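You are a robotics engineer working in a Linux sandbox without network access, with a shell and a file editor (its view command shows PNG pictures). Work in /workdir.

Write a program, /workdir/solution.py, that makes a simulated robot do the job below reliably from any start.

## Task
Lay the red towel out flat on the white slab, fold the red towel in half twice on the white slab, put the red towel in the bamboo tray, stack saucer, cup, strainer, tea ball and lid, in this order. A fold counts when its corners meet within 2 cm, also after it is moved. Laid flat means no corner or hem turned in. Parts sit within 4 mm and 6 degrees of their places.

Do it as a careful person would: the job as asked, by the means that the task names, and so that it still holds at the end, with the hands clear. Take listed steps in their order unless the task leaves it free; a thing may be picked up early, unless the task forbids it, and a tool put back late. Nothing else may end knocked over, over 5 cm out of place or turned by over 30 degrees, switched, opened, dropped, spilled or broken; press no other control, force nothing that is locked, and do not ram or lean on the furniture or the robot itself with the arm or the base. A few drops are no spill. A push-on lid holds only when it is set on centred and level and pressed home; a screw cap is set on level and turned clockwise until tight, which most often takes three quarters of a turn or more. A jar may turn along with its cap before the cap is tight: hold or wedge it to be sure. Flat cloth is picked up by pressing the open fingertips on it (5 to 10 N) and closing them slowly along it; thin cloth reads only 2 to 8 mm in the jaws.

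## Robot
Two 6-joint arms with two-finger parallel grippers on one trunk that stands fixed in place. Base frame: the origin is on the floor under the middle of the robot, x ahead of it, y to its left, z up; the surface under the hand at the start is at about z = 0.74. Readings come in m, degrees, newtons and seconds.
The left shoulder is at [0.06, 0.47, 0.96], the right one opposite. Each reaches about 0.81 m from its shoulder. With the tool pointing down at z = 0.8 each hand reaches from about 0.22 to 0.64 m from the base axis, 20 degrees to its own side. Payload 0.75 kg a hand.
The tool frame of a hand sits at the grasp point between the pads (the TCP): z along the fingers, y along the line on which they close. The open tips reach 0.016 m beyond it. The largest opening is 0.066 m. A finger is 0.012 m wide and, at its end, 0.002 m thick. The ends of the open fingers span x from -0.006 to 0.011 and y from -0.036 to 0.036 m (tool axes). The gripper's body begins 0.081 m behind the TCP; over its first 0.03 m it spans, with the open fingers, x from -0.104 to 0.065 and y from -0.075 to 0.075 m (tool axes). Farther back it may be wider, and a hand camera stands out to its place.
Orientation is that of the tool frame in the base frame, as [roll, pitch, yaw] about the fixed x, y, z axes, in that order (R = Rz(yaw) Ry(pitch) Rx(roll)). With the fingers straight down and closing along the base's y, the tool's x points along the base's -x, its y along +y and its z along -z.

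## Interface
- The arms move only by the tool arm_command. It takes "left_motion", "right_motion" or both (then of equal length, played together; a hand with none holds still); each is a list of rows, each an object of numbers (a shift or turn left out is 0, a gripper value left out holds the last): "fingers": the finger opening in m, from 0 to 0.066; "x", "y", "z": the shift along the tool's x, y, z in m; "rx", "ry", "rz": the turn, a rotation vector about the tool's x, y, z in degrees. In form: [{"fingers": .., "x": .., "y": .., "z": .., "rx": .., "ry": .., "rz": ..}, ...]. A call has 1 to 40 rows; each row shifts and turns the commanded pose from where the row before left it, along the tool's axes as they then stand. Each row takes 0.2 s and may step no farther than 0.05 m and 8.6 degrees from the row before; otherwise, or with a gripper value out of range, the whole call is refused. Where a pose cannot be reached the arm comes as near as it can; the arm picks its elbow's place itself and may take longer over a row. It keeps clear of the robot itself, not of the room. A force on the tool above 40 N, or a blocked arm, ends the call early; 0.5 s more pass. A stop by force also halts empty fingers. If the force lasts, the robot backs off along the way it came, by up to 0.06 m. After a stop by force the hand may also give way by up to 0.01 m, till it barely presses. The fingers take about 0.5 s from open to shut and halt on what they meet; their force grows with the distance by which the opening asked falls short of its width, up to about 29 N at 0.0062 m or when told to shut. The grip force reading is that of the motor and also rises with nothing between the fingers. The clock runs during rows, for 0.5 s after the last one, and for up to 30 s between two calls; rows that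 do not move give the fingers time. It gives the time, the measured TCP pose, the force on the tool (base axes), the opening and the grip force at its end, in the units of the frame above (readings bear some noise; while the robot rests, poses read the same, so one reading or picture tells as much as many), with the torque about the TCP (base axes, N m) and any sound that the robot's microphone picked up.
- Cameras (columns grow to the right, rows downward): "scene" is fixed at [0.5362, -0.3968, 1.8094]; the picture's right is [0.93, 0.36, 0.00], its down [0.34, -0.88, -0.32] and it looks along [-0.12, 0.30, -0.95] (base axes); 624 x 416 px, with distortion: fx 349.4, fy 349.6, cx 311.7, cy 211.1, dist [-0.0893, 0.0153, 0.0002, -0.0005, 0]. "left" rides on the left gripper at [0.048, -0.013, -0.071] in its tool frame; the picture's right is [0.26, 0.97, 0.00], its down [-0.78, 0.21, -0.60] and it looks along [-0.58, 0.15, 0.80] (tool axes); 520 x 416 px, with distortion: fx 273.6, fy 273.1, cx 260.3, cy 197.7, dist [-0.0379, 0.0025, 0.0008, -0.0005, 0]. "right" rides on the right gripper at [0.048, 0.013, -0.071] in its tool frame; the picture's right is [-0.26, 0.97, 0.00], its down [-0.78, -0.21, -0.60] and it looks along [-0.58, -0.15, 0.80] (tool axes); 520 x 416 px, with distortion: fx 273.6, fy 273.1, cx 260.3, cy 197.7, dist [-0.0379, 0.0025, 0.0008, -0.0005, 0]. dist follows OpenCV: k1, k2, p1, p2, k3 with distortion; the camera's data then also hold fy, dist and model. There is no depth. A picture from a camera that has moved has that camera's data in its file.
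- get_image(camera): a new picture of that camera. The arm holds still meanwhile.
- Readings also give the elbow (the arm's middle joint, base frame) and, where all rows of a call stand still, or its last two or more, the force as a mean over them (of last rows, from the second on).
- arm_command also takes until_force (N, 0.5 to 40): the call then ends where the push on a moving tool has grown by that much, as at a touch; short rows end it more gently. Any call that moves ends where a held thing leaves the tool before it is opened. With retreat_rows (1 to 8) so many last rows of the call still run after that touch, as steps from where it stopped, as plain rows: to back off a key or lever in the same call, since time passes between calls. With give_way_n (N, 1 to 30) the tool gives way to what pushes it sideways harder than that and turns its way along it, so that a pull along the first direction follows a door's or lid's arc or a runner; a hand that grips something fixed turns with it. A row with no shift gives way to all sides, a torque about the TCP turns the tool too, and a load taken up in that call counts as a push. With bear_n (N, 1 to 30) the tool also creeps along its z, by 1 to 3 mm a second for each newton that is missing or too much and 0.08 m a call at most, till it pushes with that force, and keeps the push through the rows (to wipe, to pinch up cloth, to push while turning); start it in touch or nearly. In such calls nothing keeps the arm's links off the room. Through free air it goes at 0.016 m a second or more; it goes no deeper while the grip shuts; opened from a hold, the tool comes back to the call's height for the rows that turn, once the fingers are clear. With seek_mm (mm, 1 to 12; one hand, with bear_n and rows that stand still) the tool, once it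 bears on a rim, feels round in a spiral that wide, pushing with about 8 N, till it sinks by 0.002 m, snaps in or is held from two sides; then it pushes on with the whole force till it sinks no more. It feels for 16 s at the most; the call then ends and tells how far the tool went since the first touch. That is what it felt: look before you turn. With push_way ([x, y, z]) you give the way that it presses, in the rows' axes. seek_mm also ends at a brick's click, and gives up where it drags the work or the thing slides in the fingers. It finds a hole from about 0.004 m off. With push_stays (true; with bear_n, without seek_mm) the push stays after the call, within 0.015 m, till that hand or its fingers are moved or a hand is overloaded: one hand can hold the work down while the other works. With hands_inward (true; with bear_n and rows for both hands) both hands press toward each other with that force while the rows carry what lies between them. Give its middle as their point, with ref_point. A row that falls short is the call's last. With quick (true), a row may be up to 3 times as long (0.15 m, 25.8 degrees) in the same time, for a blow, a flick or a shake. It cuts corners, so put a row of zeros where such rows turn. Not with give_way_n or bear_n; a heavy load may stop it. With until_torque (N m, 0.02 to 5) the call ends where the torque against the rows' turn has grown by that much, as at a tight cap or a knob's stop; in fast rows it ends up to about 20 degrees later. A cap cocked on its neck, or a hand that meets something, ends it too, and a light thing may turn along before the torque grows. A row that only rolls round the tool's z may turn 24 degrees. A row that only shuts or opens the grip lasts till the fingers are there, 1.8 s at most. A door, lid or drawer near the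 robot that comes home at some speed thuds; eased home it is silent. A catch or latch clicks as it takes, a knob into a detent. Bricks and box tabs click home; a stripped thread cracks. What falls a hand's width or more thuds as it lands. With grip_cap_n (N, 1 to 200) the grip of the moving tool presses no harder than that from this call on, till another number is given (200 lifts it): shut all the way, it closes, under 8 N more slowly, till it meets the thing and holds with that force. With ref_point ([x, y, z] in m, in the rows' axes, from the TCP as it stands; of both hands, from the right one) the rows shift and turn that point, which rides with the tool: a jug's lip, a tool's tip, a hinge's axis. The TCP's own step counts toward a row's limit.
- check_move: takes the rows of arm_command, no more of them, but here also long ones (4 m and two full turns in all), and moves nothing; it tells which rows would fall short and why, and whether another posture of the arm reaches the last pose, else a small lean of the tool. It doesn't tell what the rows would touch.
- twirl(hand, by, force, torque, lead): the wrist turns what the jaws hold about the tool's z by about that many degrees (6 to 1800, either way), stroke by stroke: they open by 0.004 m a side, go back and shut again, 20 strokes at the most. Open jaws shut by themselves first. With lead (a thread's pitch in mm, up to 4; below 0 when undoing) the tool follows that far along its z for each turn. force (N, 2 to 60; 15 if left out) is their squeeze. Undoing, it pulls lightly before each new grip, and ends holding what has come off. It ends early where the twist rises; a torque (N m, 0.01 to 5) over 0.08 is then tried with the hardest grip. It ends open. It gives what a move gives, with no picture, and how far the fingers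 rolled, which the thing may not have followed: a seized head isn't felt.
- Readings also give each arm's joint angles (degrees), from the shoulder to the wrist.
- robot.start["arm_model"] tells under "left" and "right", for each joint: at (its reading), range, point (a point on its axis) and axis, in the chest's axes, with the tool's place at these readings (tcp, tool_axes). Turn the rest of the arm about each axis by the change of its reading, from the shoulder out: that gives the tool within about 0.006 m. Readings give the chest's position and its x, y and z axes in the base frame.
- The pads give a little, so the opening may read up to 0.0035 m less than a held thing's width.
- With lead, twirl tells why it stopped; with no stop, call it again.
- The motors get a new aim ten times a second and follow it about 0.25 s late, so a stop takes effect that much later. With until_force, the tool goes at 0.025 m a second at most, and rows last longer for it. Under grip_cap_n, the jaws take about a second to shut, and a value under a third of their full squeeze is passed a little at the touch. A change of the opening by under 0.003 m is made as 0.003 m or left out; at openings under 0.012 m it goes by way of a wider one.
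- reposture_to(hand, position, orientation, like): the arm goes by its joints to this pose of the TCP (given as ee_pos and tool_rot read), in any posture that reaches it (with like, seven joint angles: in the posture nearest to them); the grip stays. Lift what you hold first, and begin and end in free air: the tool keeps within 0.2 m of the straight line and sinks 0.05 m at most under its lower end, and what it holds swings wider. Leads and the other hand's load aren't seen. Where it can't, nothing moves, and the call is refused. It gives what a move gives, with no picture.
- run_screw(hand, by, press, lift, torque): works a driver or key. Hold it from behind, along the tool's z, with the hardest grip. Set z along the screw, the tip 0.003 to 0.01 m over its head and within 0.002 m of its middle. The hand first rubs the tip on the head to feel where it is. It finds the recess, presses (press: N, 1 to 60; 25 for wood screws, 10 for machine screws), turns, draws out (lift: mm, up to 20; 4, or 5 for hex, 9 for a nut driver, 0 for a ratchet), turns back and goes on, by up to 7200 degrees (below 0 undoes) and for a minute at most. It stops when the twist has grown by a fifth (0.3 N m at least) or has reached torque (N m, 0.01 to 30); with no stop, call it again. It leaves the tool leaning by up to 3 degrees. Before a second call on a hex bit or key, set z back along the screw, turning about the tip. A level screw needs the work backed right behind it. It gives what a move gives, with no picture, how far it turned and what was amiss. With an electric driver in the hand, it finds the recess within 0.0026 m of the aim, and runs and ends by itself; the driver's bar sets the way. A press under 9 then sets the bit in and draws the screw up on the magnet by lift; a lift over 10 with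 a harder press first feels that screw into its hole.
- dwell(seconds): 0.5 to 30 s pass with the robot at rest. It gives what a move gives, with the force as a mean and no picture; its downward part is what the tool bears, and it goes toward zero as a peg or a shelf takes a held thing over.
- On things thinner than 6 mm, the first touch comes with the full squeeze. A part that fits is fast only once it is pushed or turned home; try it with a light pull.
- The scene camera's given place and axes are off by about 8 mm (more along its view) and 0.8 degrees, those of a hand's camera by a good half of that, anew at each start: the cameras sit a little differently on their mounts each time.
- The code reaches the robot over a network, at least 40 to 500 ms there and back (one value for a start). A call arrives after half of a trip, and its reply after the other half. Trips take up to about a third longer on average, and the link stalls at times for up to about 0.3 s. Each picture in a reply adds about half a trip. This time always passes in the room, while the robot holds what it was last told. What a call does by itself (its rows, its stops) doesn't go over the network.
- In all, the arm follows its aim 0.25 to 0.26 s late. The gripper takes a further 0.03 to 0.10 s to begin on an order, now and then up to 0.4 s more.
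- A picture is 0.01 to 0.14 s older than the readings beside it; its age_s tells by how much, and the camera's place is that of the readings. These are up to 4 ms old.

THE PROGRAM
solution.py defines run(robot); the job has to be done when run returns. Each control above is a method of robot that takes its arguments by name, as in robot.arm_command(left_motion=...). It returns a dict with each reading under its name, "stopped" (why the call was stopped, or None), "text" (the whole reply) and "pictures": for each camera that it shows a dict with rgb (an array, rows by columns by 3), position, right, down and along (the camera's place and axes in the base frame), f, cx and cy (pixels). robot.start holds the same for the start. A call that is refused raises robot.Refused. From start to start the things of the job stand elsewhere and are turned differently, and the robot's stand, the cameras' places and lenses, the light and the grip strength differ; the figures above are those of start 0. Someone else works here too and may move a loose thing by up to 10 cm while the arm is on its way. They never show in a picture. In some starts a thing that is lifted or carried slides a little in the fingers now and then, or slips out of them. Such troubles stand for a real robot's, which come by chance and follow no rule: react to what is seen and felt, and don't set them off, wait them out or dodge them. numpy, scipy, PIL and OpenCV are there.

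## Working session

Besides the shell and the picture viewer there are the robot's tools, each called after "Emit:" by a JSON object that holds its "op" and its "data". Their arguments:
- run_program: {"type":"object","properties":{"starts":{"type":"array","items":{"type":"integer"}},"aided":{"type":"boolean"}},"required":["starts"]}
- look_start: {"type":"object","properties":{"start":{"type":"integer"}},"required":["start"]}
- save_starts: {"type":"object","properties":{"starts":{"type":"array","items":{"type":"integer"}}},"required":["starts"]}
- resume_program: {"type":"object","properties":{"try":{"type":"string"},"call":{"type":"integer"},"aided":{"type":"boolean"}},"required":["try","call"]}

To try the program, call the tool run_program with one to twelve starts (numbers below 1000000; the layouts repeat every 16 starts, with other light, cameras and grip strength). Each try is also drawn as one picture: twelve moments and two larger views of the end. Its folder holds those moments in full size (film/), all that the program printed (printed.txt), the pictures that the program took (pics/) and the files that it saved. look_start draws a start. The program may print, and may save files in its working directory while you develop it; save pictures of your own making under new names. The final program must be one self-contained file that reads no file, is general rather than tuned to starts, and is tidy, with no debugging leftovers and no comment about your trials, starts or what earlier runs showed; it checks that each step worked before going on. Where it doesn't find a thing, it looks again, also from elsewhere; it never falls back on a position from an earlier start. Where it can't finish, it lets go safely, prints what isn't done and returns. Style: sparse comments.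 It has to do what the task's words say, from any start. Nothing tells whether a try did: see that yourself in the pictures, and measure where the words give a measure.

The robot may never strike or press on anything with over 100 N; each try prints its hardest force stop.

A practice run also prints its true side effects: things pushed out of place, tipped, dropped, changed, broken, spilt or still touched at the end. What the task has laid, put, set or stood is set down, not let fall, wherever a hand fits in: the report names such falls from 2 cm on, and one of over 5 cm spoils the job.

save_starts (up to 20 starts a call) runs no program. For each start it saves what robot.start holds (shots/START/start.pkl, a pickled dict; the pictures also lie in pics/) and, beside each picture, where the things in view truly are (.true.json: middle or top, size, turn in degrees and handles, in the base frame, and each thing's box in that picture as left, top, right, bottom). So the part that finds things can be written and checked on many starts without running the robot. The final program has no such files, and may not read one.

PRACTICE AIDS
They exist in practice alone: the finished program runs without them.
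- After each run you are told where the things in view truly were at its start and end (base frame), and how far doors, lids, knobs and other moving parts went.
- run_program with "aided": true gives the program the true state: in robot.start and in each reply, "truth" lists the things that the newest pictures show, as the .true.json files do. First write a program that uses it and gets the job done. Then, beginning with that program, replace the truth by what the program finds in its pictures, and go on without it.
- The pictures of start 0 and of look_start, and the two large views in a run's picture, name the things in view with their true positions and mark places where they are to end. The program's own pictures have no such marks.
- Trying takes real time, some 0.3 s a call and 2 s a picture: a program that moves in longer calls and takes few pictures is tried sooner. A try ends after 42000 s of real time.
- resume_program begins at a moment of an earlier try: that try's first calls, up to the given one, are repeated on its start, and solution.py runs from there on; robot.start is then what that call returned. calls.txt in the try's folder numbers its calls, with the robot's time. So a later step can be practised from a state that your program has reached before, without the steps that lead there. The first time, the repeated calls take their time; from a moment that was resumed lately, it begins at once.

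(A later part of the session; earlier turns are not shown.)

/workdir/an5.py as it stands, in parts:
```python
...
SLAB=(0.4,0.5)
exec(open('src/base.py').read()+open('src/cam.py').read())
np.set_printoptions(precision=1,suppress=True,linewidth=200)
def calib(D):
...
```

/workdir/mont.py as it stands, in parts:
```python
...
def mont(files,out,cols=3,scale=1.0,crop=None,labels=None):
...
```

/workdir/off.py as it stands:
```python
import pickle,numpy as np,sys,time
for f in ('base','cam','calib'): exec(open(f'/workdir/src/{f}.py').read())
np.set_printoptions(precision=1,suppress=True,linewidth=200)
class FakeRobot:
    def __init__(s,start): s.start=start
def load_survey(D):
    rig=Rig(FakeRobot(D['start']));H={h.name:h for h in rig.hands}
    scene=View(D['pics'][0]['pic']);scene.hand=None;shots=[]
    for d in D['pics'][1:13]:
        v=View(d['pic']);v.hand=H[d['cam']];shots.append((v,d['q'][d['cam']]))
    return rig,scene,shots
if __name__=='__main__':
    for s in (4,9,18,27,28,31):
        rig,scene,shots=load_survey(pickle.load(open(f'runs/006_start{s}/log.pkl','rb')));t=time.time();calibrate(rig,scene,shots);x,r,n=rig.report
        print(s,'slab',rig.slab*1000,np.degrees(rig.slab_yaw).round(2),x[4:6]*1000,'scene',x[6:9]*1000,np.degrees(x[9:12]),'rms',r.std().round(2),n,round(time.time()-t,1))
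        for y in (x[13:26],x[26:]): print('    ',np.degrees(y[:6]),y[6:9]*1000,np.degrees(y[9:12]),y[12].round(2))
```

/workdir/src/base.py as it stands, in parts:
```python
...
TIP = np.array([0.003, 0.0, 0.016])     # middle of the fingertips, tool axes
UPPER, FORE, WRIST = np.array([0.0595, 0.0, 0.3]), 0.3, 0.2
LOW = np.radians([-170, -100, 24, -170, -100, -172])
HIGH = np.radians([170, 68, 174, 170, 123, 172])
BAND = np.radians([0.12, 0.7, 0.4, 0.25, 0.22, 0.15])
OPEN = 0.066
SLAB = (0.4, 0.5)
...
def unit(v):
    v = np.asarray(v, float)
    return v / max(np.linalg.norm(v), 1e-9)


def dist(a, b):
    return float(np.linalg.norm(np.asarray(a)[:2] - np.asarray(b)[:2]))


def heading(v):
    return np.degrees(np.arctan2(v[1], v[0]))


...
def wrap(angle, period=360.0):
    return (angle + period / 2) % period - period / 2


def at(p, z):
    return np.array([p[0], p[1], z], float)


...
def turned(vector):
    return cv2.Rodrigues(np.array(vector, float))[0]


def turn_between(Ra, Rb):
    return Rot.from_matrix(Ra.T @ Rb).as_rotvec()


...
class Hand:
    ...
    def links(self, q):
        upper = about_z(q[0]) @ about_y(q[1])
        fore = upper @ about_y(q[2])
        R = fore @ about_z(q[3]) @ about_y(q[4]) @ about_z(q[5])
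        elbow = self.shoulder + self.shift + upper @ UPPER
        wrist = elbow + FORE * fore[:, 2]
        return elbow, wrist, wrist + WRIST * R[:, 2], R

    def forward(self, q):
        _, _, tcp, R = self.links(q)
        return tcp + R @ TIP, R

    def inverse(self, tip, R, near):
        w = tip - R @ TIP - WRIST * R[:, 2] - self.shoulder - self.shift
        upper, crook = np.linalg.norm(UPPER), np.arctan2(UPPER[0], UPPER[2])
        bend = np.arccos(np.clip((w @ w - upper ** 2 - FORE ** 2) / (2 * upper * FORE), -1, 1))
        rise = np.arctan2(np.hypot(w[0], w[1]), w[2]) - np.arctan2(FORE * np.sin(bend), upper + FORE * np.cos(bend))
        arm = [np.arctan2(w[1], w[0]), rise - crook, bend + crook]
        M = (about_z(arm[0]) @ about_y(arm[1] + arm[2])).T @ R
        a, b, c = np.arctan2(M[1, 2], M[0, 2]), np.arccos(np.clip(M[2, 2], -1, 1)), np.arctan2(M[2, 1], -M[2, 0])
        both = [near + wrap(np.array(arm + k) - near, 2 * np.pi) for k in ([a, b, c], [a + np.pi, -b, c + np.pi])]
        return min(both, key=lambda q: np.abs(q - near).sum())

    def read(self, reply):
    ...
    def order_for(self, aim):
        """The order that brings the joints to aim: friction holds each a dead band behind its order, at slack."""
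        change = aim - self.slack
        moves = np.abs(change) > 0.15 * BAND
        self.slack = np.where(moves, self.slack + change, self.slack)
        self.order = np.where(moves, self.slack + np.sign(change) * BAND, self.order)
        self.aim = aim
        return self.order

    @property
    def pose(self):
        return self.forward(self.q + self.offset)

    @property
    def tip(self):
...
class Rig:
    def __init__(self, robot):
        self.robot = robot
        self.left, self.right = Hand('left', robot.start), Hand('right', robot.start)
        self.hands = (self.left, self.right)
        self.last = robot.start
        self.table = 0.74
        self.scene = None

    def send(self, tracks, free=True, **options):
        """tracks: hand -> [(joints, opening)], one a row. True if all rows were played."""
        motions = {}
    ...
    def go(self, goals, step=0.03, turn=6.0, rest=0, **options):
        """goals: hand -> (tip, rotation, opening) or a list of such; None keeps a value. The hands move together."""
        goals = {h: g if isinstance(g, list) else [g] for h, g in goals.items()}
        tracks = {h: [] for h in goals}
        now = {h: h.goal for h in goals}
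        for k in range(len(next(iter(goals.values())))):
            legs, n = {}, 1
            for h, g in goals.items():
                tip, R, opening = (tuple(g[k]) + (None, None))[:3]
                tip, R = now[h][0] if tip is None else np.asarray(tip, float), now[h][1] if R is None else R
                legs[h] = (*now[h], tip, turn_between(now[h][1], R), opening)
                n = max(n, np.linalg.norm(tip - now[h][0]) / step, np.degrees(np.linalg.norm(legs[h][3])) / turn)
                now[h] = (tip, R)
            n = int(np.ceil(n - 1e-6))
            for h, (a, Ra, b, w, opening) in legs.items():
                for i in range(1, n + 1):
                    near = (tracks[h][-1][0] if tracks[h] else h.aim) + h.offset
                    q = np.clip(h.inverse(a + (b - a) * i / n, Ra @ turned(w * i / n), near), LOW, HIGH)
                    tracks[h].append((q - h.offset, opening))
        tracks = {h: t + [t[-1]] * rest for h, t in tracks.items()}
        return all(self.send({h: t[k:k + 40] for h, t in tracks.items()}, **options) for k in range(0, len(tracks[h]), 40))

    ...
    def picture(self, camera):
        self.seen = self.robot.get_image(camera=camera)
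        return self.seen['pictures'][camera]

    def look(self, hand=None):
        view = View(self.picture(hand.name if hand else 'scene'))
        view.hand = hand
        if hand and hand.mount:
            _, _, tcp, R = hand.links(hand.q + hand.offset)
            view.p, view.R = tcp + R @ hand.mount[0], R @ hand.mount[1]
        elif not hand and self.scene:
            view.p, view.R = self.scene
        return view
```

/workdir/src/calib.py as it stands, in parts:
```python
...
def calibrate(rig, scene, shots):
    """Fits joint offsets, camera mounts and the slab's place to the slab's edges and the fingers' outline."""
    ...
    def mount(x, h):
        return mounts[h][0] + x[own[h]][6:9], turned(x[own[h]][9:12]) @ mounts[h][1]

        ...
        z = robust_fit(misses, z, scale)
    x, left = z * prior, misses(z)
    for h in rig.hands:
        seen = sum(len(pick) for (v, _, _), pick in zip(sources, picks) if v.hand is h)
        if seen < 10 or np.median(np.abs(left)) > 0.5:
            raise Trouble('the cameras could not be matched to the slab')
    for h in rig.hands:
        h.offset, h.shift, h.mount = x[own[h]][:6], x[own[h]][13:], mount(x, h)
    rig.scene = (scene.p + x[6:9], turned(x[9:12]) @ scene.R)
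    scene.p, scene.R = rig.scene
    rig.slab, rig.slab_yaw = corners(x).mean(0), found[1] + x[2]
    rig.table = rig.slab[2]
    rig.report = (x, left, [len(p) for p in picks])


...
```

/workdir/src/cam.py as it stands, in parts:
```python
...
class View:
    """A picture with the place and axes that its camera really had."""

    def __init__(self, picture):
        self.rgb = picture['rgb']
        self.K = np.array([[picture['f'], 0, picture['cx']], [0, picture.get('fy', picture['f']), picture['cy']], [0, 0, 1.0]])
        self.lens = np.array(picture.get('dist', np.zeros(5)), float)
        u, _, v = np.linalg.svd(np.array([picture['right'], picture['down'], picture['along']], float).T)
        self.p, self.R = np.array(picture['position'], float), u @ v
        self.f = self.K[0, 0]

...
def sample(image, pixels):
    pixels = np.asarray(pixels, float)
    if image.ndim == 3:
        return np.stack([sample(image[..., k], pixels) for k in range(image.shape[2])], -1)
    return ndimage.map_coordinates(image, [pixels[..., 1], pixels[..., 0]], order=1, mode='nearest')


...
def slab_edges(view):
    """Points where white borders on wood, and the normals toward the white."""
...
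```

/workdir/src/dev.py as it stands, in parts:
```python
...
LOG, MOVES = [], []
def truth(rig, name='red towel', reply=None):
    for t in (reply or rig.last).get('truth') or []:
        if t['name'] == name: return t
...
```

View /workdir/v/m.png

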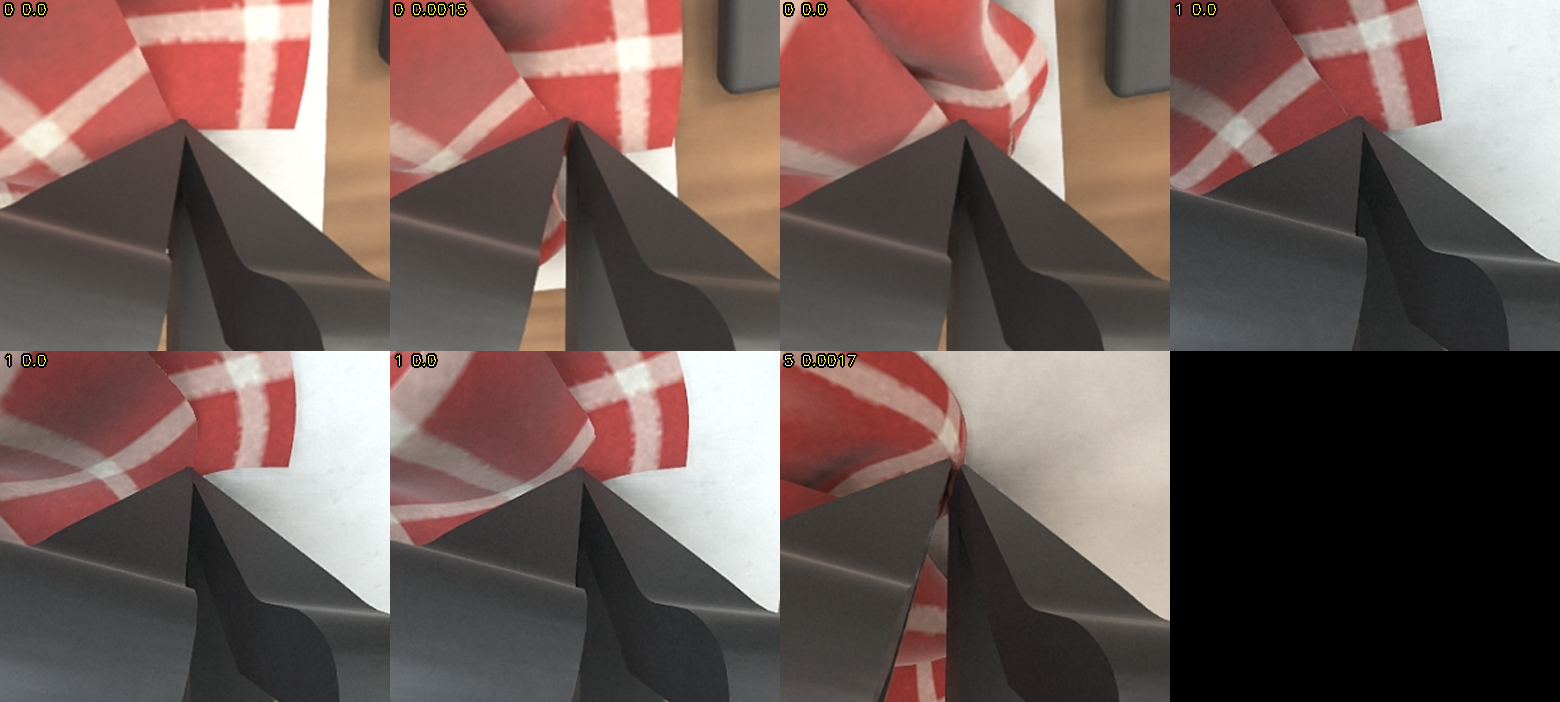

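```bash
cd /workdir && cat > t2.py <<'E'
import pickle,glob,re,numpy as np
from off import *
np.set_printoptions(precision=2,suppress=True,linewidth=200)
X=[];Y=[];N=[]
for f in sorted(glob.glob('runs/00[567]_*/log.pkl')):
    D=pickle.load(open(f,'rb'))
    if 'moves' not in D or 'start' not in D: continue
    rig=Rig(FakeRobot(D['start']))
    for m in D['moves']:
        if not m['ok']: continue
        for h in rig.hands:
            d=m[h.name]
            if not d['moved']: continue
            T=np.array(eval(re.search(h.name+r'_wrist_torque: (\[.*?\])',m['text']).group(1)))
            q=d['q'];_,_,p,R=h.links(q);J=np.zeros((6,6))
            for i in range(6):
                e=np.zeros(6);e[i]=1e-5;_,_,p2,R2=h.links(q+e);J[:3,i]=(p2-p)/1e-5;J[3:,i]=R@turn_between(R,R2)/1e-5
            X.append(d['order']-q);Y.append(-J.T@np.r_[d['F'],T]);N.append(f)
X=np.array(X);Y=np.array(Y);N=np.array(N)
print(len(X))
for i in range(6):
    A=np.c_[X[:,i],np.ones(len(X))];k=np.linalg.lstsq(A,Y[:,i],rcond=None)[0]
    print(i,k,'res',(Y[:,i]-A@k).std().round(3),'tau sd',Y[:,i].std().round(3),'range deg',np.degrees([X[:,i].min(),X[:,i].max()]))
for f in sorted(set(N)):
    s=N==f;print(f,np.array([np.linalg.lstsq(np.c_[X[s,i],np.ones(s.sum())],Y[s,i],rcond=None)[0][0] for i in range(6)]))
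print(D['moves'][12]['text'])
E
python3 t2.py
```

```text
426
0 [ 8.58 -0.01] res 0.24 tau sd 0.242 range deg [-0.39  1.29]
1 [17.24 -0.03] res 1.193 tau sd 1.221 range deg [-2.16  2.42]
2 [158.02   0.33] res 1.791 tau sd 2.415 range deg [-1.61  1.89]
3 [3.74 0.03] res 0.136 tau sd 0.139 range deg [-1.86  0.49]
4 [-83.05   0.07] res 1.526 tau sd 1.616 range deg [-1.    1.06]
5 [ 1.01 -0.01] res 0.032 tau sd 0.033 range deg [-0.59  1.3 ]
runs/006_start18/log.pkl [   3.54   -3.49  193.5     8.89 -124.95    0.25]
runs/006_start27/log.pkl [   8.76  -13.04  203.93    6.23 -114.56    1.1 ]
runs/006_start28/log.pkl [  3.95 -12.48 141.33   7.87 -87.65   2.23]
runs/006_start31/log.pkl [   4.9   -24.5   201.92    6.81 -118.15    1.98]
runs/006_start4/log.pkl [  6.13 -15.63 182.29   6.42 -87.44   2.41]
runs/006_start9/log.pkl [  -5.1   -10.61  200.1     2.55 -146.48   -0.08]
runs/007_start0/log.pkl [ 42.17  75.81 126.49   7.61  50.45   2.37]
runs/007_start1/log.pkl [ 51.   105.5  166.53  13.8   23.21   3.52]
runs/007_start5/log.pkl [ 28.91  58.19 169.87  10.02  40.13   2.08]
clock: 45.0
left_ee_pos: [0.5737, 0.1403, 0.7581]
left_tool_rot: [-179.8, 7.2, 144.8]
left_ft_force: [-10.4, 8.0, 11.4]
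left_wrist_torque: [0.0, 0.25, -0.07]
left_finger_gap: 0.0299
left_grip_force: 0.1
left_joint angles: [32.5, 64.4, 0.0, 40.9, 0.6, 67.5, -2.9]
left_elbow: [0.3101, 0.311, 1.036]
right_ee_pos: [0.3045, -0.3537, 0.9656]
right_tool_rot: [-178.6, 0.0, -154.8]
right_ft_force: [4.9, 2.6, 1.9]
right_wrist_torque: [-0.11, 0.12, -0.01]
right_finger_gap: 0.066
right_grip_force: 0.1
right_joint angles: [26.4, -13.4, 0.0, 123.0, -1.5, 70.5, 1.7]
right_elbow: [0.0492, -0.4748, 1.2659]
left joints allow a turn about the tool's z of: [170.0, -170.0]
chest position: [-0.0003, 0.0, 0.96]
chest axes: [[1.0, 0.0, 0.0002], [0.0, 1.0, 0.0], [-0.0002, 0.0, 1.0]]
```

```bash
cd /workdir && cat > t2.py <<'E'
import pickle,glob,re,numpy as np
from off import *
np.set_printoptions(precision=2,suppress=True,linewidth=200)
rows=[]
for f in sorted(glob.glob('runs/00[567]_*/log.pkl')):
    D=pickle.load(open(f,'rb'))
    if 'moves' not in D or 'start' not in D: continue
    rig=Rig(FakeRobot(D['start']))
    for m in D['moves']:
        if not m['ok']: continue
        for h in rig.hands:
            d=m[h.name]
            if not d['moved']: continue
            T=np.array(eval(re.search(h.name+r'_wrist_torque: (\[.*?\])',m['text']).group(1)))
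            q=d['q'];_,_,p,R=h.links(q);J=np.zeros((6,6))
            for i in range(6):
                e=np.zeros(6);e[i]=1e-5;_,_,p2,R2=h.links(q+e);J[:3,i]=(p2-p)/1e-5;J[3:,i]=R@turn_between(R,R2)/1e-5
            rows.append((J,d['order']-q,d['F'],T,f,m['o'].get('free',True)))
for name,fn in [('pinv v',lambda J:np.linalg.pinv(J[:3].T)),('full',lambda J:np.linalg.inv(J.T)[:3]),('three',lambda J:np.c_[np.linalg.inv(J[:3,:3].T),np.zeros((3,3))])]:
    A=np.concatenate([-fn(r[0])*r[1] for r in rows]);y=np.concatenate([r[2] for r in rows])
    k=np.linalg.lstsq(A,y,rcond=None)[0];print(name,k,(y-A@k).std(),y.std())
A=np.concatenate([-np.linalg.inv(r[0].T)[3:]*r[1] for r in rows]);y=np.concatenate([r[3] for r in rows])
k=np.linalg.lstsq(A,y,rcond=None)[0];print('T',k,(y-A@k).std(),y.std())
for r in rows:
    if not r[5]: print(r[4][5:15],np.degrees(r[1]),r[2],r[3], 'unit z torque',-r[0][2])
E
python3 t2.py
```

```text
pinv v [  8.91 106.31 279.2    5.2  176.93   0.  ] 3.834665778891327 5.354704462647634
full [-6.04 98.98 40.31 95.35 21.45  9.68] 3.3503054640720045 5.354704462647634
three [ 2.58 84.46 82.02  0.    0.    0.  ] 3.9277213354078104 5.354704462647634
T [-7.59  3.27 -2.2   2.59 14.97 -0.38] 0.09645041332926427 0.1221093931470052
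007_start0 [ 0.1   2.   -0.25  0.17 -0.2  -0.38] [-12.8   5.8   5.6] [ 0.11  0.14 -0.01] unit z torque [-0.    0.59  0.3   0.    0.01 -0.  ]
007_start0 [ 0.09  1.46  0.86  0.16 -0.56 -0.27] [-14.3   7.    6.2] [-0.07 -0.15  0.03] unit z torque [-0.    0.59  0.3   0.    0.01 -0.  ]
007_start0 [-0.28  2.42 -0.34 -0.02 -0.63 -0.58] [-10.3   4.7  11.8] [ 0.01  0.23 -0.03] unit z torque [-0.    0.58  0.29  0.   -0.   -0.  ]
007_start0 [-0.02  2.31 -0.14  0.49 -0.22 -0.47] [-0.2 -0.4 10.5] [ 0.09  0.15 -0.03] unit z torque [-0.    0.59  0.29  0.    0.   -0.  ]
007_start0 [ 0.03  1.7   1.15 -0.02 -0.7  -0.59] [-12.2   6.7  19.4] [-0.09  0.37 -0.12] unit z torque [-0.    0.58  0.29  0.    0.   -0.  ]
007_start0 [ 0.57  1.3   1.89  0.39 -0.64 -0.17] [-6.3  1.6 17.3] [0.02 0.04 0.01] unit z torque [-0.    0.59  0.29  0.    0.   -0.  ]
007_start1 [-0.16  2.   -0.42  0.15  0.14 -0.5 ] [-9.6  6.5 10.1] [-0.01  0.26 -0.07] unit z torque [-0.    0.58  0.3   0.01  0.02 -0.  ]
007_start1 [ 0.15  2.   -0.38 -0.13  0.32  0.02] [-2.4  1.3  8.3] [0.09 0.19 0.  ] unit z torque [-0.    0.58  0.3   0.01  0.02 -0.  ]
007_start1 [ 0.12  1.41  0.84  0.1  -0.5  -0.26] [-10.9   7.   11. ] [ 0.04  0.16 -0.07] unit z torque [-0.    0.58  0.3   0.01  0.02 -0.  ]
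007_start1 [ 0.35  1.12  1.37  0.27 -0.13 -0.24] [ 3.2 -2.9 10.8] [ 0.19  0.28 -0.03] unit z torque [-0.    0.59  0.3   0.01  0.02 -0.  ]
007_start1 [ 0.16  1.5   0.59  0.08 -0.77 -0.28] [-10.9   6.7  15.9] [-0.04  0.37 -0.11] unit z torque [-0.    0.58  0.3   0.01  0.02 -0.  ]
007_start1 [ 0.53  1.17  1.25  0.23 -0.86  0.12] [-9.4  4.9 13.7] [ 0.1  -0.02 -0.02] unit z torque [-0.    0.58  0.3   0.01  0.02 -0.  ]
007_start5 [ 0.01  1.6   0.61  0.11 -1.   -0.5 ] [-10.4   8.   11.4] [ 0.    0.25 -0.07] unit z torque [-0.    0.61  0.31  0.    0.02 -0.  ]
007_start5 [ 0.17  1.43  0.94  0.2  -0.77 -0.28] [-5.2  3.  10. ] [0.16 0.25 0.01] unit z torque [-0.    0.61  0.32  0.    0.03 -0.  ]
```

```bash
cd /workdir && python3 - <<'E'
import re
s=open('src/base.py').read()
s=s.replace("""BAND = np.radians([0.12, 0.7, 0.4, 0.25, 0.22, 0.15])
""","""BAND = np.radians([0.12, 0.7, 0.4, 0.25, 0.22, 0.15])      # how far friction holds a joint behind its order
STIFF = np.array([45.0, 160, 140, 12, 35, 12])              # N m a radian
""")
s=s.replace("""    def inverse(self, tip, R, near):
        w = tip - R @ TIP - WRIST * R[:, 2] - self.shoulder - self.shift
        upper, crook = np.linalg.norm(UPPER), np.arctan2(UPPER[0], UPPER[2])
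        bend = np.arccos(np.clip((w @ w - upper ** 2 - FORE ** 2) / (2 * upper * FORE), -1, 1))
""","""    def inverse(self, tip, R, near, straightest=0.0):
        w = tip - R @ TIP - WRIST * R[:, 2] - self.shoulder - self.shift
        upper, crook = np.linalg.norm(UPPER), np.arctan2(UPPER[0], UPPER[2])
        bend = max(np.arccos(np.clip((w @ w - upper ** 2 - FORE ** 2) / (2 * upper * FORE), -1, 1)), straightest - crook)
""")
s=s.replace("""        self.order = np.where(moves, self.slack + np.sign(change) * BAND, self.order)
        self.aim = aim
        return self.order
""","""        self.order = np.where(moves, self.slack + np.sign(change) * BAND, self.order)
        self.aim = aim
        return self.order

    def pushing(self, force):
        \"\"\"The aim at which the soft joints push with this force where the fingertips are held up.\"\"\"
        tip = self.forward(self.aim)[0]
        return self.aim + np.array([(self.forward(self.aim + 1e-4 * e)[0] - tip) @ force for e in np.eye(6)]) / 1e-4 / STIFF
""")
s=s.replace("""                    near = (tracks[h][-1][0] if tracks[h] else h.aim) + h.offset
                    q = np.clip(h.inverse(a + (b - a) * i / n, Ra @ turned(w * i / n), near), LOW, HIGH)
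                    tracks[h].append((q - h.offset, opening))
""","""                    near = (tracks[h][-1][0] if tracks[h] else h.aim) + h.offset
                    q = np.clip(h.inverse(a + (b - a) * i / n, Ra @ turned(w * i / n), near, LOW[2]), LOW, HIGH)
                    tracks[h].append((q - h.offset, opening))
""")
open('src/base.py','w').write(s)
E
cat > src/cloth.py <<'E'


# ---------------------------------------------------------------- seeing the towel

class Top:
    """What a view shows of a level square, as seen from above: rows run along x, columns along y."""

    def __init__(self, view, centre, half, step):
        self.view, self.step, self.origin = view, step, np.asarray(centre, float) - [half, half, 0]
        n = int(2 * half / step)
        pixels = view.pixels(self.places(np.stack(np.meshgrid(np.arange(n), np.arange(n)), -1))).astype(np.float32)
        self.rgb = cv2.remap(view.rgb, pixels, None, cv2.INTER_LINEAR).astype(np.float32) / view.white
        self.seen = cv2.remap(view.clear, pixels, None, cv2.INTER_NEAREST) > 0
        r, g, b = np.moveaxis(self.rgb, -1, 0)
        self.red = (r - 2 * g + b) / (r + 0.08)
        red = self.shaped((self.red > 0.27) & (r > 1.5 * g) & self.seen, cv2.MORPH_OPEN, 0.002)
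        self.cloth = ndimage.binary_fill_holes(self.shaped(red, cv2.MORPH_CLOSE, 0.016))

    def shaped(self, mask, how, width):
        n = int(width / self.step) | 1
        disc = cv2.getStructuringElement(cv2.MORPH_ELLIPSE, (n, n))
        return cv2.morphologyEx(mask.astype(np.uint8), how, disc, borderType=cv2.BORDER_CONSTANT, borderValue=0) > 0

    def places(self, pixels):
        pixels = np.asarray(pixels, float)
        return self.origin + self.step * np.stack([pixels[..., 1], pixels[..., 0], 0 * pixels[..., 0]], -1)

    def pixels(self, places):
        return (np.asarray(places, float) - self.origin)[..., 1::-1] / self.step

    def value(self, image, places):
        return sample(image.astype(np.float32), self.pixels(places))

    def outlines(self):
        """Of each piece of cloth, counter-clockwise, a point a millimetre."""
        for line in cv2.findContours(self.cloth.astype(np.uint8), cv2.RETR_EXTERNAL, cv2.CHAIN_APPROX_NONE)[0]:
            if cv2.contourArea(line) * self.step ** 2 > 5e-4:
                line = self.places(ndimage.gaussian_filter1d(line[:, 0].astype(float), 0.8, axis=0, mode='wrap'))
                line = np.r_[line, line[:1]]
                way = np.r_[0, np.cumsum(np.linalg.norm(np.diff(line, axis=0), axis=1))]
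                yield np.array([np.interp(np.arange(0, way[-1], 0.001), way, k) for k in line.T]).T

    def grain(self, places):
        """Heading of the stripes there, up to a quarter turn, and how clear it is."""
        smooth = cv2.GaussianBlur(self.red, (0, 0), 0.0008 / self.step)
        slope = self.value(cv2.Sobel(smooth, -1, 0, 1), places) + 1j * self.value(cv2.Sobel(smooth, -1, 1, 0), places)
        total = np.sum(slope ** 4 / (np.abs(slope) ** 2 + 1e-9))
        return np.degrees(np.angle(total)) / 4, abs(total) / (np.sum(np.abs(slope) ** 2) + 1e-9)


def straight(points):
    """Middle and direction of the line through the points, and how far they stray from it."""
    middle = points.mean(0)
    way = np.linalg.svd(points - middle)[2][0]
    way *= np.sign(way @ (points[-1] - points[0]))
    return middle, way, float(np.sqrt(np.mean(np.cross(points - middle, way)[:, 2] ** 2)))


class Corner:
    """A point of the outline between two straight edges; flaw is under 1 for a true corner that lies flat."""

    def __init__(self, top, line, k):
        legs = [line[(k + s * np.arange(4, 23)) % len(line)] for s in (1, -1)]
        (p, a, bent_a), (q, b, bent_b) = map(straight, legs)
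        self.point = p + a * np.cross(q - p, b)[2] / (np.cross(a, b)[2] + 1e-9)
        self.edges, self.inward, self.eye = (a, b), unit(a + b), top.view.p
        self.angle = np.degrees(np.arccos(np.clip(a @ b, -1, 1)))
        steps = np.arange(0.005, 0.031, 0.001)
        inside = self.point + steps[:, None, None] * a + steps[:, None] * b
        grain, clear = top.grain(inside[top.value(top.cloth, inside) > 0.99])
        around = np.concatenate([leg - 0.004 * way for leg, way in zip(legs, (b, a))])
        self.flaws = np.array([abs(self.angle - 90) / 20, max(bent_a, bent_b) / 0.0012, dist(self.point, line[k]) / 0.005,
                               abs(wrap(grain - heading(self.inward) - 45, 90)) / 12, (1 - clear) / 0.6,
                               5 * (1 - top.value(top.seen, around).mean())])
        self.flaw = float(self.flaws.max() + 0.1 * self.flaws.sum()) / 1.3


def find_corners(top):
    found = []
    for line in top.outlines():
        ahead, behind = np.roll(line, -14, 0) - line, np.roll(line, 14, 0) - line
        angle = np.degrees(np.arctan2(np.cross(ahead, behind)[:, 2], np.sum(ahead * behind, 1))) % 360
        peaks = np.nonzero((angle < 125) & (angle == ndimage.minimum_filter1d(angle, 25, mode='wrap')))[0]
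        found += [Corner(top, line, k) for k in peaks]
    return sorted(found, key=lambda c: c.flaw)
E
python3 - <<'E'
s=open('/workdir/src/calib.py').read()
s=s.replace("""    rig.scene = (scene.p""","""    for h in (None, *rig.hands):
        views = [v for v, _, _ in sources if v.hand is h]
        whites = [sample(v.rgb.astype(np.float32), points + 5 * normals) for v in views for points, normals in [slab_edges(v)]]
        rig.white[h] = np.median(np.concatenate(whites), 0)
    for h in rig.hands:
        dark = np.max([v.rgb.max(2) for v, _ in shots if v.hand is h], 0) < 0.5 * rig.white[h].max()
        parts = ndimage.label(dark)[0]
        h.fingers = ndimage.binary_dilation(ndimage.binary_fill_holes(np.isin(parts, parts[-1]) & dark), iterations=4)
    rig.scene = (scene.p""")
open('/workdir/src/calib.py','w').write(s)
s=open('/workdir/src/base.py').read()
s=s.replace("""        self.scene = None

""","""        self.scene = None
        self.white = {}

""")
i=s.index("    def look(self, hand=None):")
s=s[:i]+'''    def look(self, hand=None):
        return self.place(View(self.picture(hand.name if hand else 'scene'), hand))

    def place(self, view):
        hand = view.hand
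        if self.scene is None:
            return view
        view.white = self.white[hand]
        view.clear = np.ones(view.rgb.shape[:2], np.uint8)
        if hand:
            _, _, tcp, R = hand.links(hand.q + hand.offset)
            view.p, view.R = tcp + R @ hand.mount[0], R @ hand.mount[1]
            view.clear[hand.fingers] = 0
        else:
            view.p, view.R = self.scene
        return view
'''
open('/workdir/src/base.py','w').write(s)
s=open('/workdir/src/cam.py').read()
s=s.replace("""    def __init__(self, picture):
        self.rgb = picture['rgb']""","""    def __init__(self, picture, hand=None):
        self.rgb, self.hand = picture['rgb'], hand""")
open('/workdir/src/cam.py','w').write(s)
E
cat > off.py <<'E'
import pickle,numpy as np,sys,time,glob,os
import re as _re
_parts=os.environ.get('PARTS','base cam calib cloth').split()
for f in _parts: exec(open(f'/workdir/src/{f}.py').read())
from mont import mont
np.set_printoptions(precision=2,suppress=True,linewidth=200)
class FakeRobot:
    def __init__(s,start): s.start=start
def load_survey(D):
    rig=Rig(FakeRobot(D['start']));H={h.name:h for h in rig.hands}
    scene=View(D['pics'][0]['pic']);shots=[]
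    for d in D['pics'][1:13]:
        shots.append((View(d['pic'],H[d['cam']]),d['q'][d['cam']]))
    return rig,scene,shots
def load(run):
    """rig (calibrated), log"""
    D=pickle.load(open(f'/workdir/runs/{run}/log.pkl','rb'))
    rig,scene,shots=load_survey(D) if 'state' not in D else (Rig(FakeRobot(D['start'])),0,0)
    if 'state' in D: restore(rig,D['state'])
    else: calibrate(rig,scene,shots)
    return rig,D
def restore(rig,S):
    rig.table,rig.slab,rig.slab_yaw,rig.scene=S['table'],S['slab'],S['slab_yaw'],S['scene']
    rig.white={None:S['white']['scene']}
    for h in rig.hands:
        h.offset,h.shift,h.mount,h.fingers=S['hands'][h.name];rig.white[h]=S['white'][h.name]
def view_of(rig,d):
    for h in rig.hands: h.q=d['q'][h.name];h.gap=d['gap'][h.name]
    return rig.place(View(d['pic'],{h.name:h for h in rig.hands}.get(d['cam'])))
def true_of(d,name='red towel'):
    return next((t for t in d.get('truth') or [] if t['name']==name),None)
def draw(top,corners=(),scale=1):
    im=np.clip(top.rgb*220,0,255).astype(np.uint8)[...,::-1].copy();im[~top.seen]//=3
    P=lambda p:tuple(int(round(k)) for k in top.pixels(p))
    for line in top.outlines(): cv2.polylines(im,[top.pixels(line).round().astype(np.int32)],True,(255,200,0),1)
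    for c in corners:
        col=(0,200,0) if c.flaw<1 else (255,0,0)
        for e in c.edges: cv2.line(im,P(c.point),P(c.point+0.02*e),col,1)
        cv2.putText(im,'%.1f'%c.flaw,P(c.point-0.012*c.inward),0,0.4,col,1)
    return im
E
cat > t1.py <<'E'
from off import *
ims=[]
for run in ['006_start4','006_start9','006_start18','006_start27','006_start28','006_start31']:
    rig,D=load(run)
    for k in (3,9):
        v=view_of(rig,D['pics'][k]);t=time.time()
        top=Top(v,at([rig.slab[0]+0.07,rig.slab[1]+0.11],rig.table+0.001),0.18,0.001);cs=find_corners(top)
        ims.append(draw(top,cs));print(run,k,round(time.time()-t,2),[c.flaws for c in cs[:2]])
mont(ims,'v/m.png',4)
cv2.imwrite('v/f.png',np.hstack([h.fingers*255 for h in rig.hands]).astype(np.uint8))
E
python3 t1.py
```

```text
006_start4 3 0.02 [array([0.21, 0.57, 0.3 , 0.17, 0.71, 0.  ]), array([0.36, 0.51, 0.61, 0.32, 0.91, 0.  ])]
006_start4 9 0.02 [array([0.71, 0.44, 0.67, 0.78, 0.8 , 0.  ]), array([0.8 , 1.11, 0.81, 0.74, 1.37, 0.  ])]
006_start9 3 0.02 [array([0.41, 0.45, 0.2 , 0.5 , 0.75, 0.  ]), array([0.32, 1.01, 0.34, 0.65, 0.73, 0.  ])]
006_start9 9 0.02 [array([0.41, 0.49, 0.21, 0.17, 0.79, 0.  ]), array([0.55, 0.32, 0.57, 0.73, 0.77, 0.  ])]
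006_start18 3 0.02 [array([0.4 , 0.28, 0.31, 0.32, 0.43, 0.  ]), array([0.48, 0.6 , 0.42, 1.73, 0.67, 0.  ])]
006_start18 9 0.02 [array([0.46, 0.17, 0.44, 0.43, 0.37, 0.  ]), array([1.42, 0.98, 1.  , 1.68, 0.31, 0.  ])]
006_start27 3 0.02 [array([0.38, 0.42, 0.13, 0.24, 0.69, 0.  ]), array([1.24, 0.5 , 0.1 , 0.17, 1.2 , 0.  ])]
006_start27 9 0.02 [array([0.32, 0.44, 0.7 , 0.51, 0.49, 0.  ]), array([0.65, 0.5 , 0.28, 0.5 , 0.75, 0.  ])]
006_start28 3 0.02 [array([0.26, 0.59, 0.78, 0.22, 0.69, 0.  ]), array([1.3 , 0.5 , 0.58, 0.2 , 1.14, 2.5 ])]
006_start28 9 0.02 [array([0.27, 0.32, 0.77, 0.94, 0.79, 0.14]), array([1.54, 0.47, 1.16, 1.78, 0.87, 0.  ])]
006_start31 3 0.02 [array([0.61, 0.58, 1.06, 0.94, 0.77, 0.  ]), array([1.91, 0.95, 0.67, 1.41, 0.76, 0.  ])]
006_start31 9 0.02 [array([0.6 , 0.66, 0.58, 0.75, 1.31, 0.  ]), array([0.49, 0.57, 0.47, 1.64, 0.76, 0.  ])]
```

View /workdir/v/m.png

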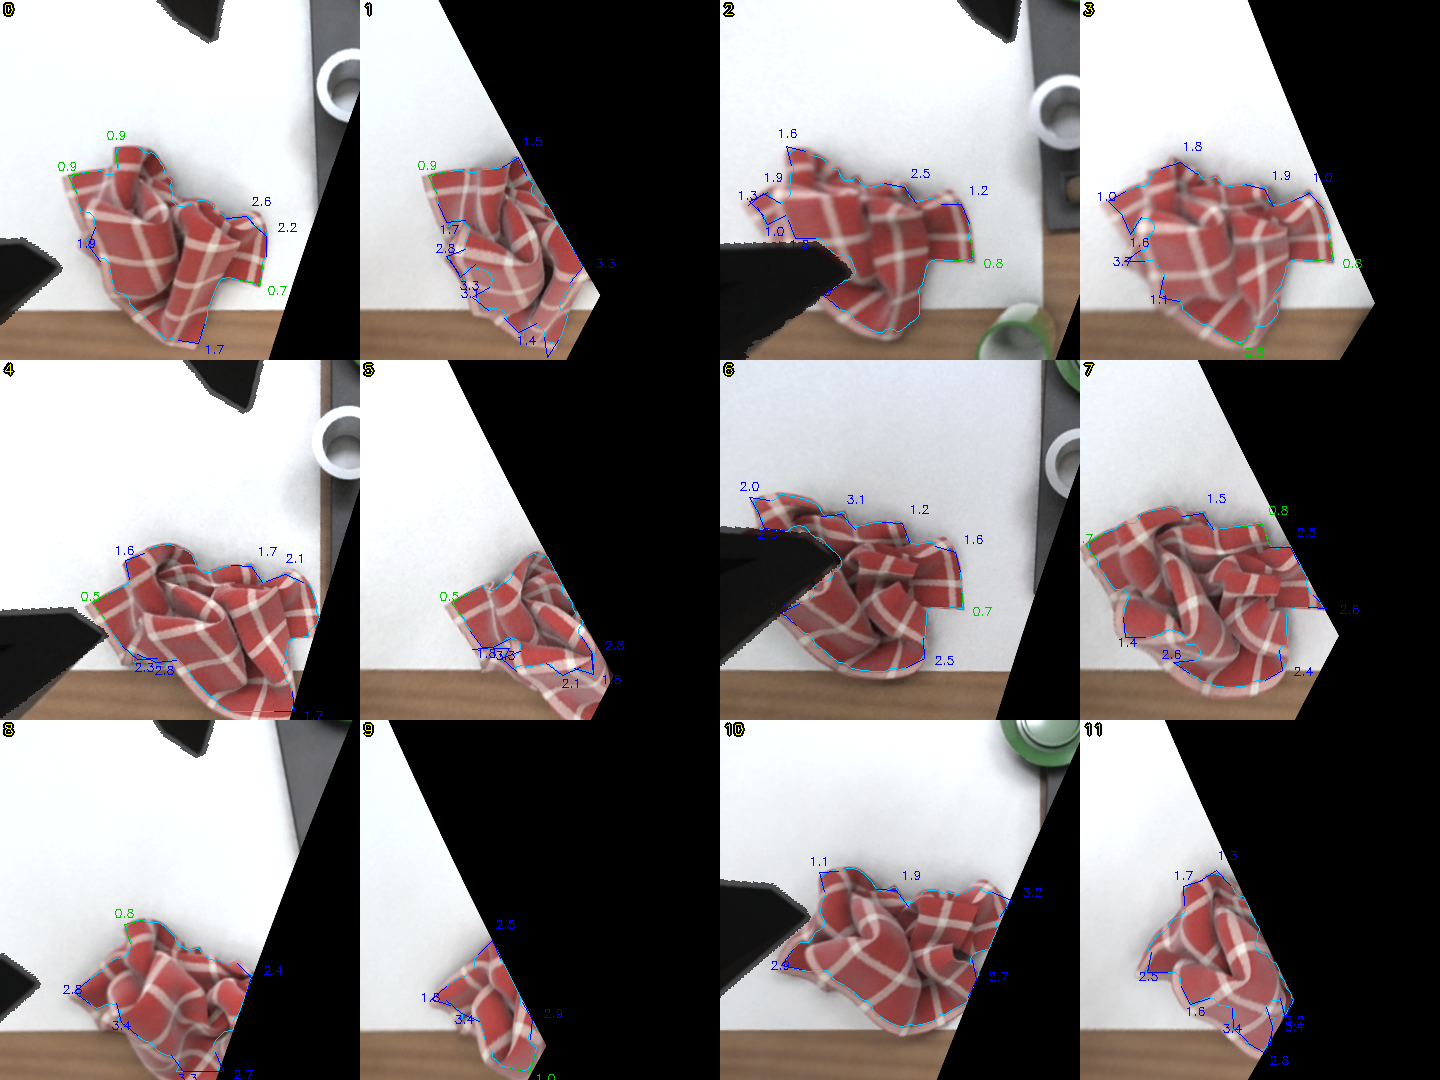

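```bash
cd /workdir && cat > t1.py <<'E'
from off import *
ims=[]
for run,k in [('006_start4',3),('006_start9',9),('006_start31',3),('006_start27',9)]:
    rig,D=load(run)
    v=view_of(rig,D['pics'][k]);t=time.time()
    top=Top(v,at([rig.slab[0]+0.09,rig.slab[1]+0.13],rig.table+0.001),0.18,0.001)
    r,g,b=np.moveaxis(top.rgb,-1,0)
    ims+=[draw(top)]
    for m in ((r-2*g+b)/(r+0.08),(r-g)/(r+0.08),(g-b)/(r+0.08)):
        ims.append(cv2.applyColorMap(np.clip((m+0.1)*255/0.5,0,255).astype(np.uint8),cv2.COLORMAP_TURBO))
    print(v.white)
mont(ims,'v/m.png',4)
E
python3 t1.py
```

```text
[202.64 195.51 180.44]
[211.17 200.98 188.41]
[201.29 197.8  196.03]
[215.52 210.55 197.55]
```

View /workdir/v/m.png

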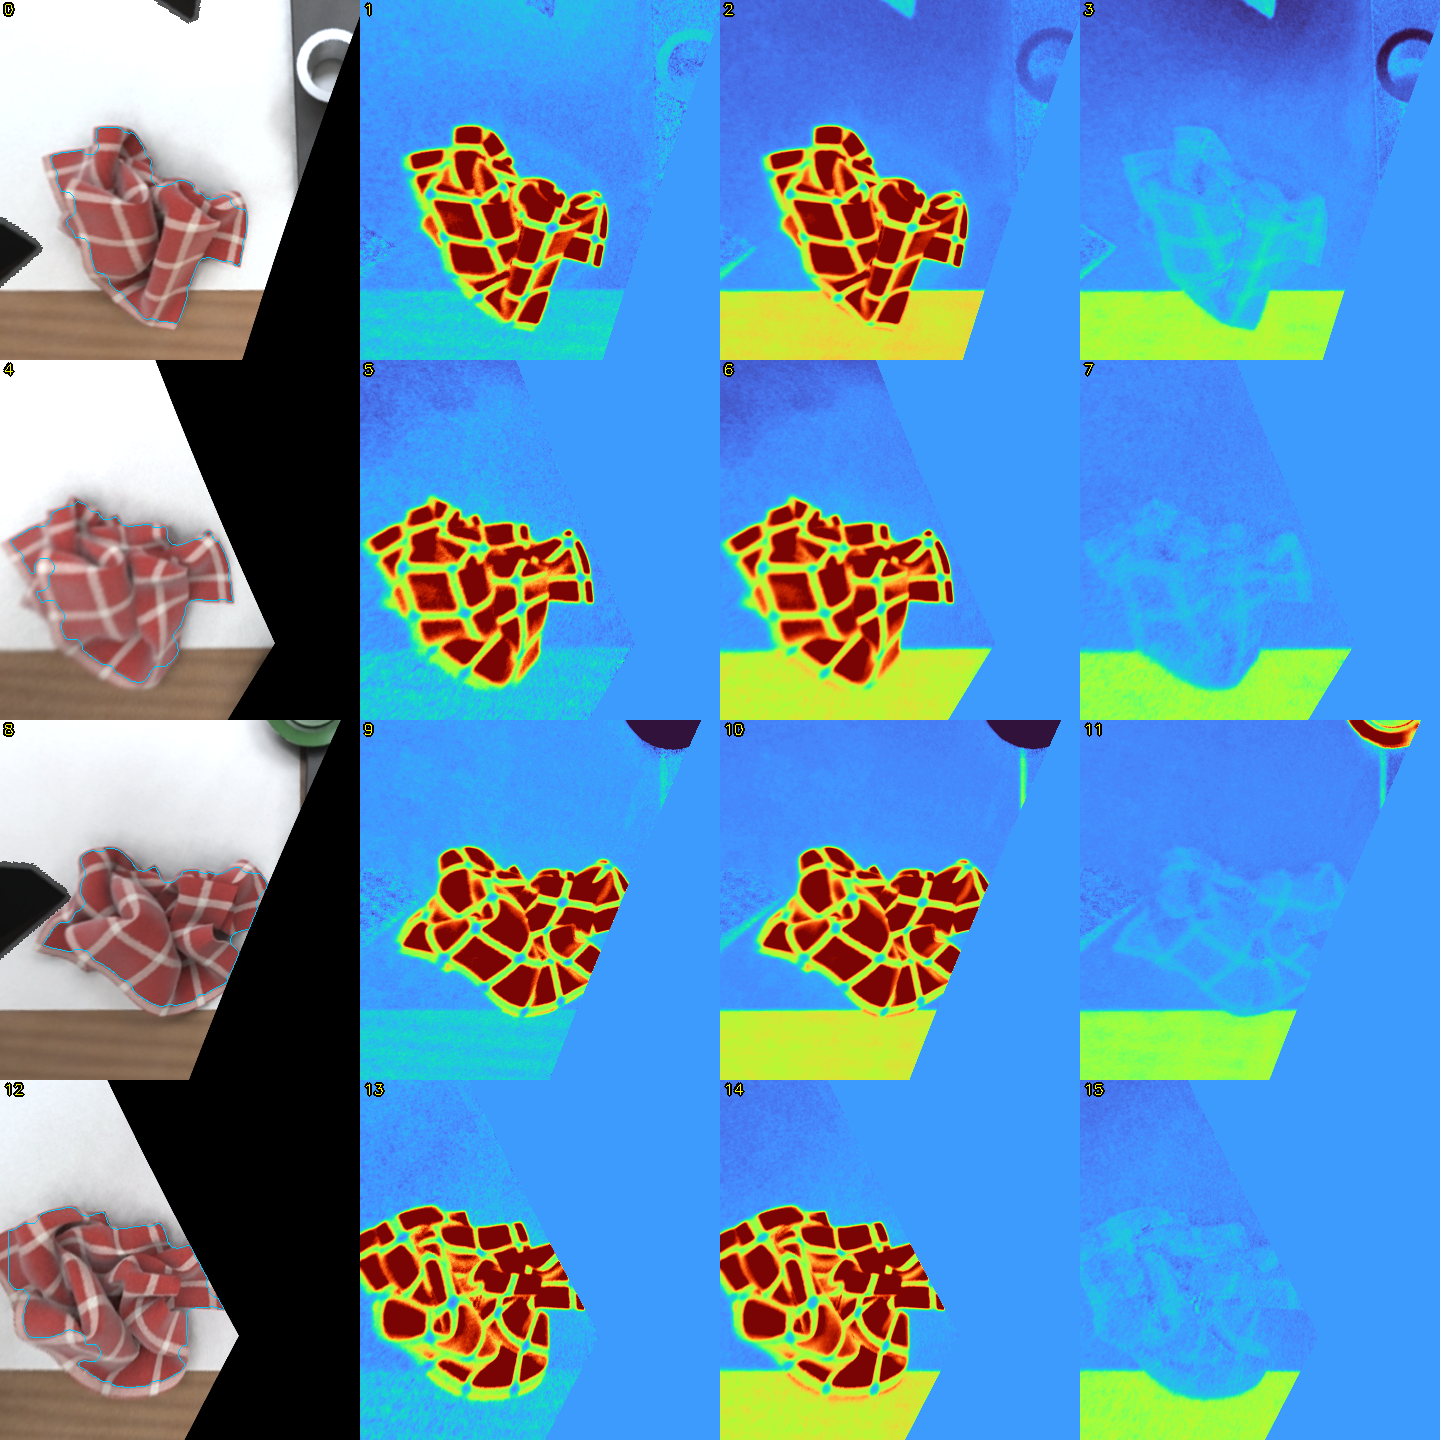

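```bash
cd /workdir && python3 - <<'E'
s=open('src/cloth.py').read()
s=s.replace("""        self.red = (r - 2 * g + b) / (r + 0.08)
        red = self.shaped((self.red > 0.27) & (r > 1.5 * g) & self.seen, cv2.MORPH_OPEN, 0.002)
        self.cloth = ndimage.binary_fill_holes(self.shaped(red, cv2.MORPH_CLOSE, 0.016))
""","""        self.red = (r - g - 1.35 * np.maximum(g - b, 0)) / (r + 0.08)
        pink = self.shaped((self.red > 0.075) & (r - g > 0.03) & self.seen, cv2.MORPH_OPEN, 0.002)
        red = self.shaped(pink & (self.red > 0.3), cv2.MORPH_OPEN, 0.004)
        self.cloth = ndimage.binary_fill_holes(ndimage.binary_propagation(red, mask=self.shaped(pink, cv2.MORPH_CLOSE, 0.012)))
""")
open('src/cloth.py','w').write(s)
E
cat > t1.py <<'E'
from off import *
ims=[]
for run in ['006_start4','006_start9','006_start18','006_start27','006_start28','006_start31']:
    rig,D=load(run)
    for k in (3,5):
        v=view_of(rig,D['pics'][k]);t=time.time()
        top=Top(v,at([rig.slab[0]+0.09,rig.slab[1]+0.11],rig.table+0.001),0.16,0.001);cs=find_corners(top)
        ims.append(draw(top,cs));print(run,k,[c.flaws for c in cs[:2]])
mont(ims,'v/m.png',4)
E
python3 t1.py
```

```text
006_start4 3 [array([0.26, 0.37, 0.27, 0.11, 0.67, 0.  ]), array([0.53, 0.51, 0.46, 0.04, 0.68, 0.  ])]
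006_start4 5 [array([0.22, 0.28, 0.51, 0.01, 1.37, 0.  ]), array([0.96, 0.65, 1.03, 1.92, 0.45, 0.  ])]
006_start9 3 [array([0.38, 0.4 , 0.33, 0.2 , 0.84, 0.  ]), array([0.18, 0.52, 0.9 , 0.02, 0.91, 0.  ])]
006_start9 5 [array([0.22, 0.48, 0.4 , 0.17, 1.1 , 0.  ]), array([0.15, 1.21, 0.69, 0.55, 1.21, 0.  ])]
006_start18 3 [array([0.68, 0.48, 0.68, 0.93, 0.55, 0.76]), array([1.52, 0.68, 0.06, 0.83, 0.74, 0.  ])]
006_start18 5 [array([0.55, 0.42, 0.87, 1.06, 0.76, 0.  ]), array([1.88, 0.46, 0.31, 0.83, 0.42, 0.  ])]
006_start27 3 [array([0.43, 0.39, 0.38, 0.1 , 0.69, 0.  ]), array([1.08, 0.38, 0.23, 0.4 , 0.72, 0.  ])]
006_start27 5 [array([0.19, 0.35, 0.46, 0.18, 0.66, 0.  ]), array([0.47, 1.21, 0.81, 0.51, 1.11, 0.  ])]
006_start28 3 [array([0.21, 0.24, 0.24, 0.68, 1.33, 0.  ]), array([0.84, 0.89, 0.52, 1.19, 0.7 , 0.  ])]
006_start28 5 [array([1.24, 1.37, 0.65, 1.13, 1.13, 0.  ]), array([2.77, 0.22, 1.14, 1.17, 0.56, 2.5 ])]
006_start31 3 [array([0.86, 1.03, 0.32, 1.08, 0.99, 0.  ]), array([0.49, 0.46, 0.65, 1.37, 0.77, 0.  ])]
006_start31 5 [array([1.39, 0.62, 0.19, 0.2 , 1.12, 0.56]), array([1.18, 0.82, 1.28, 2.18, 1.19, 0.  ])]
```

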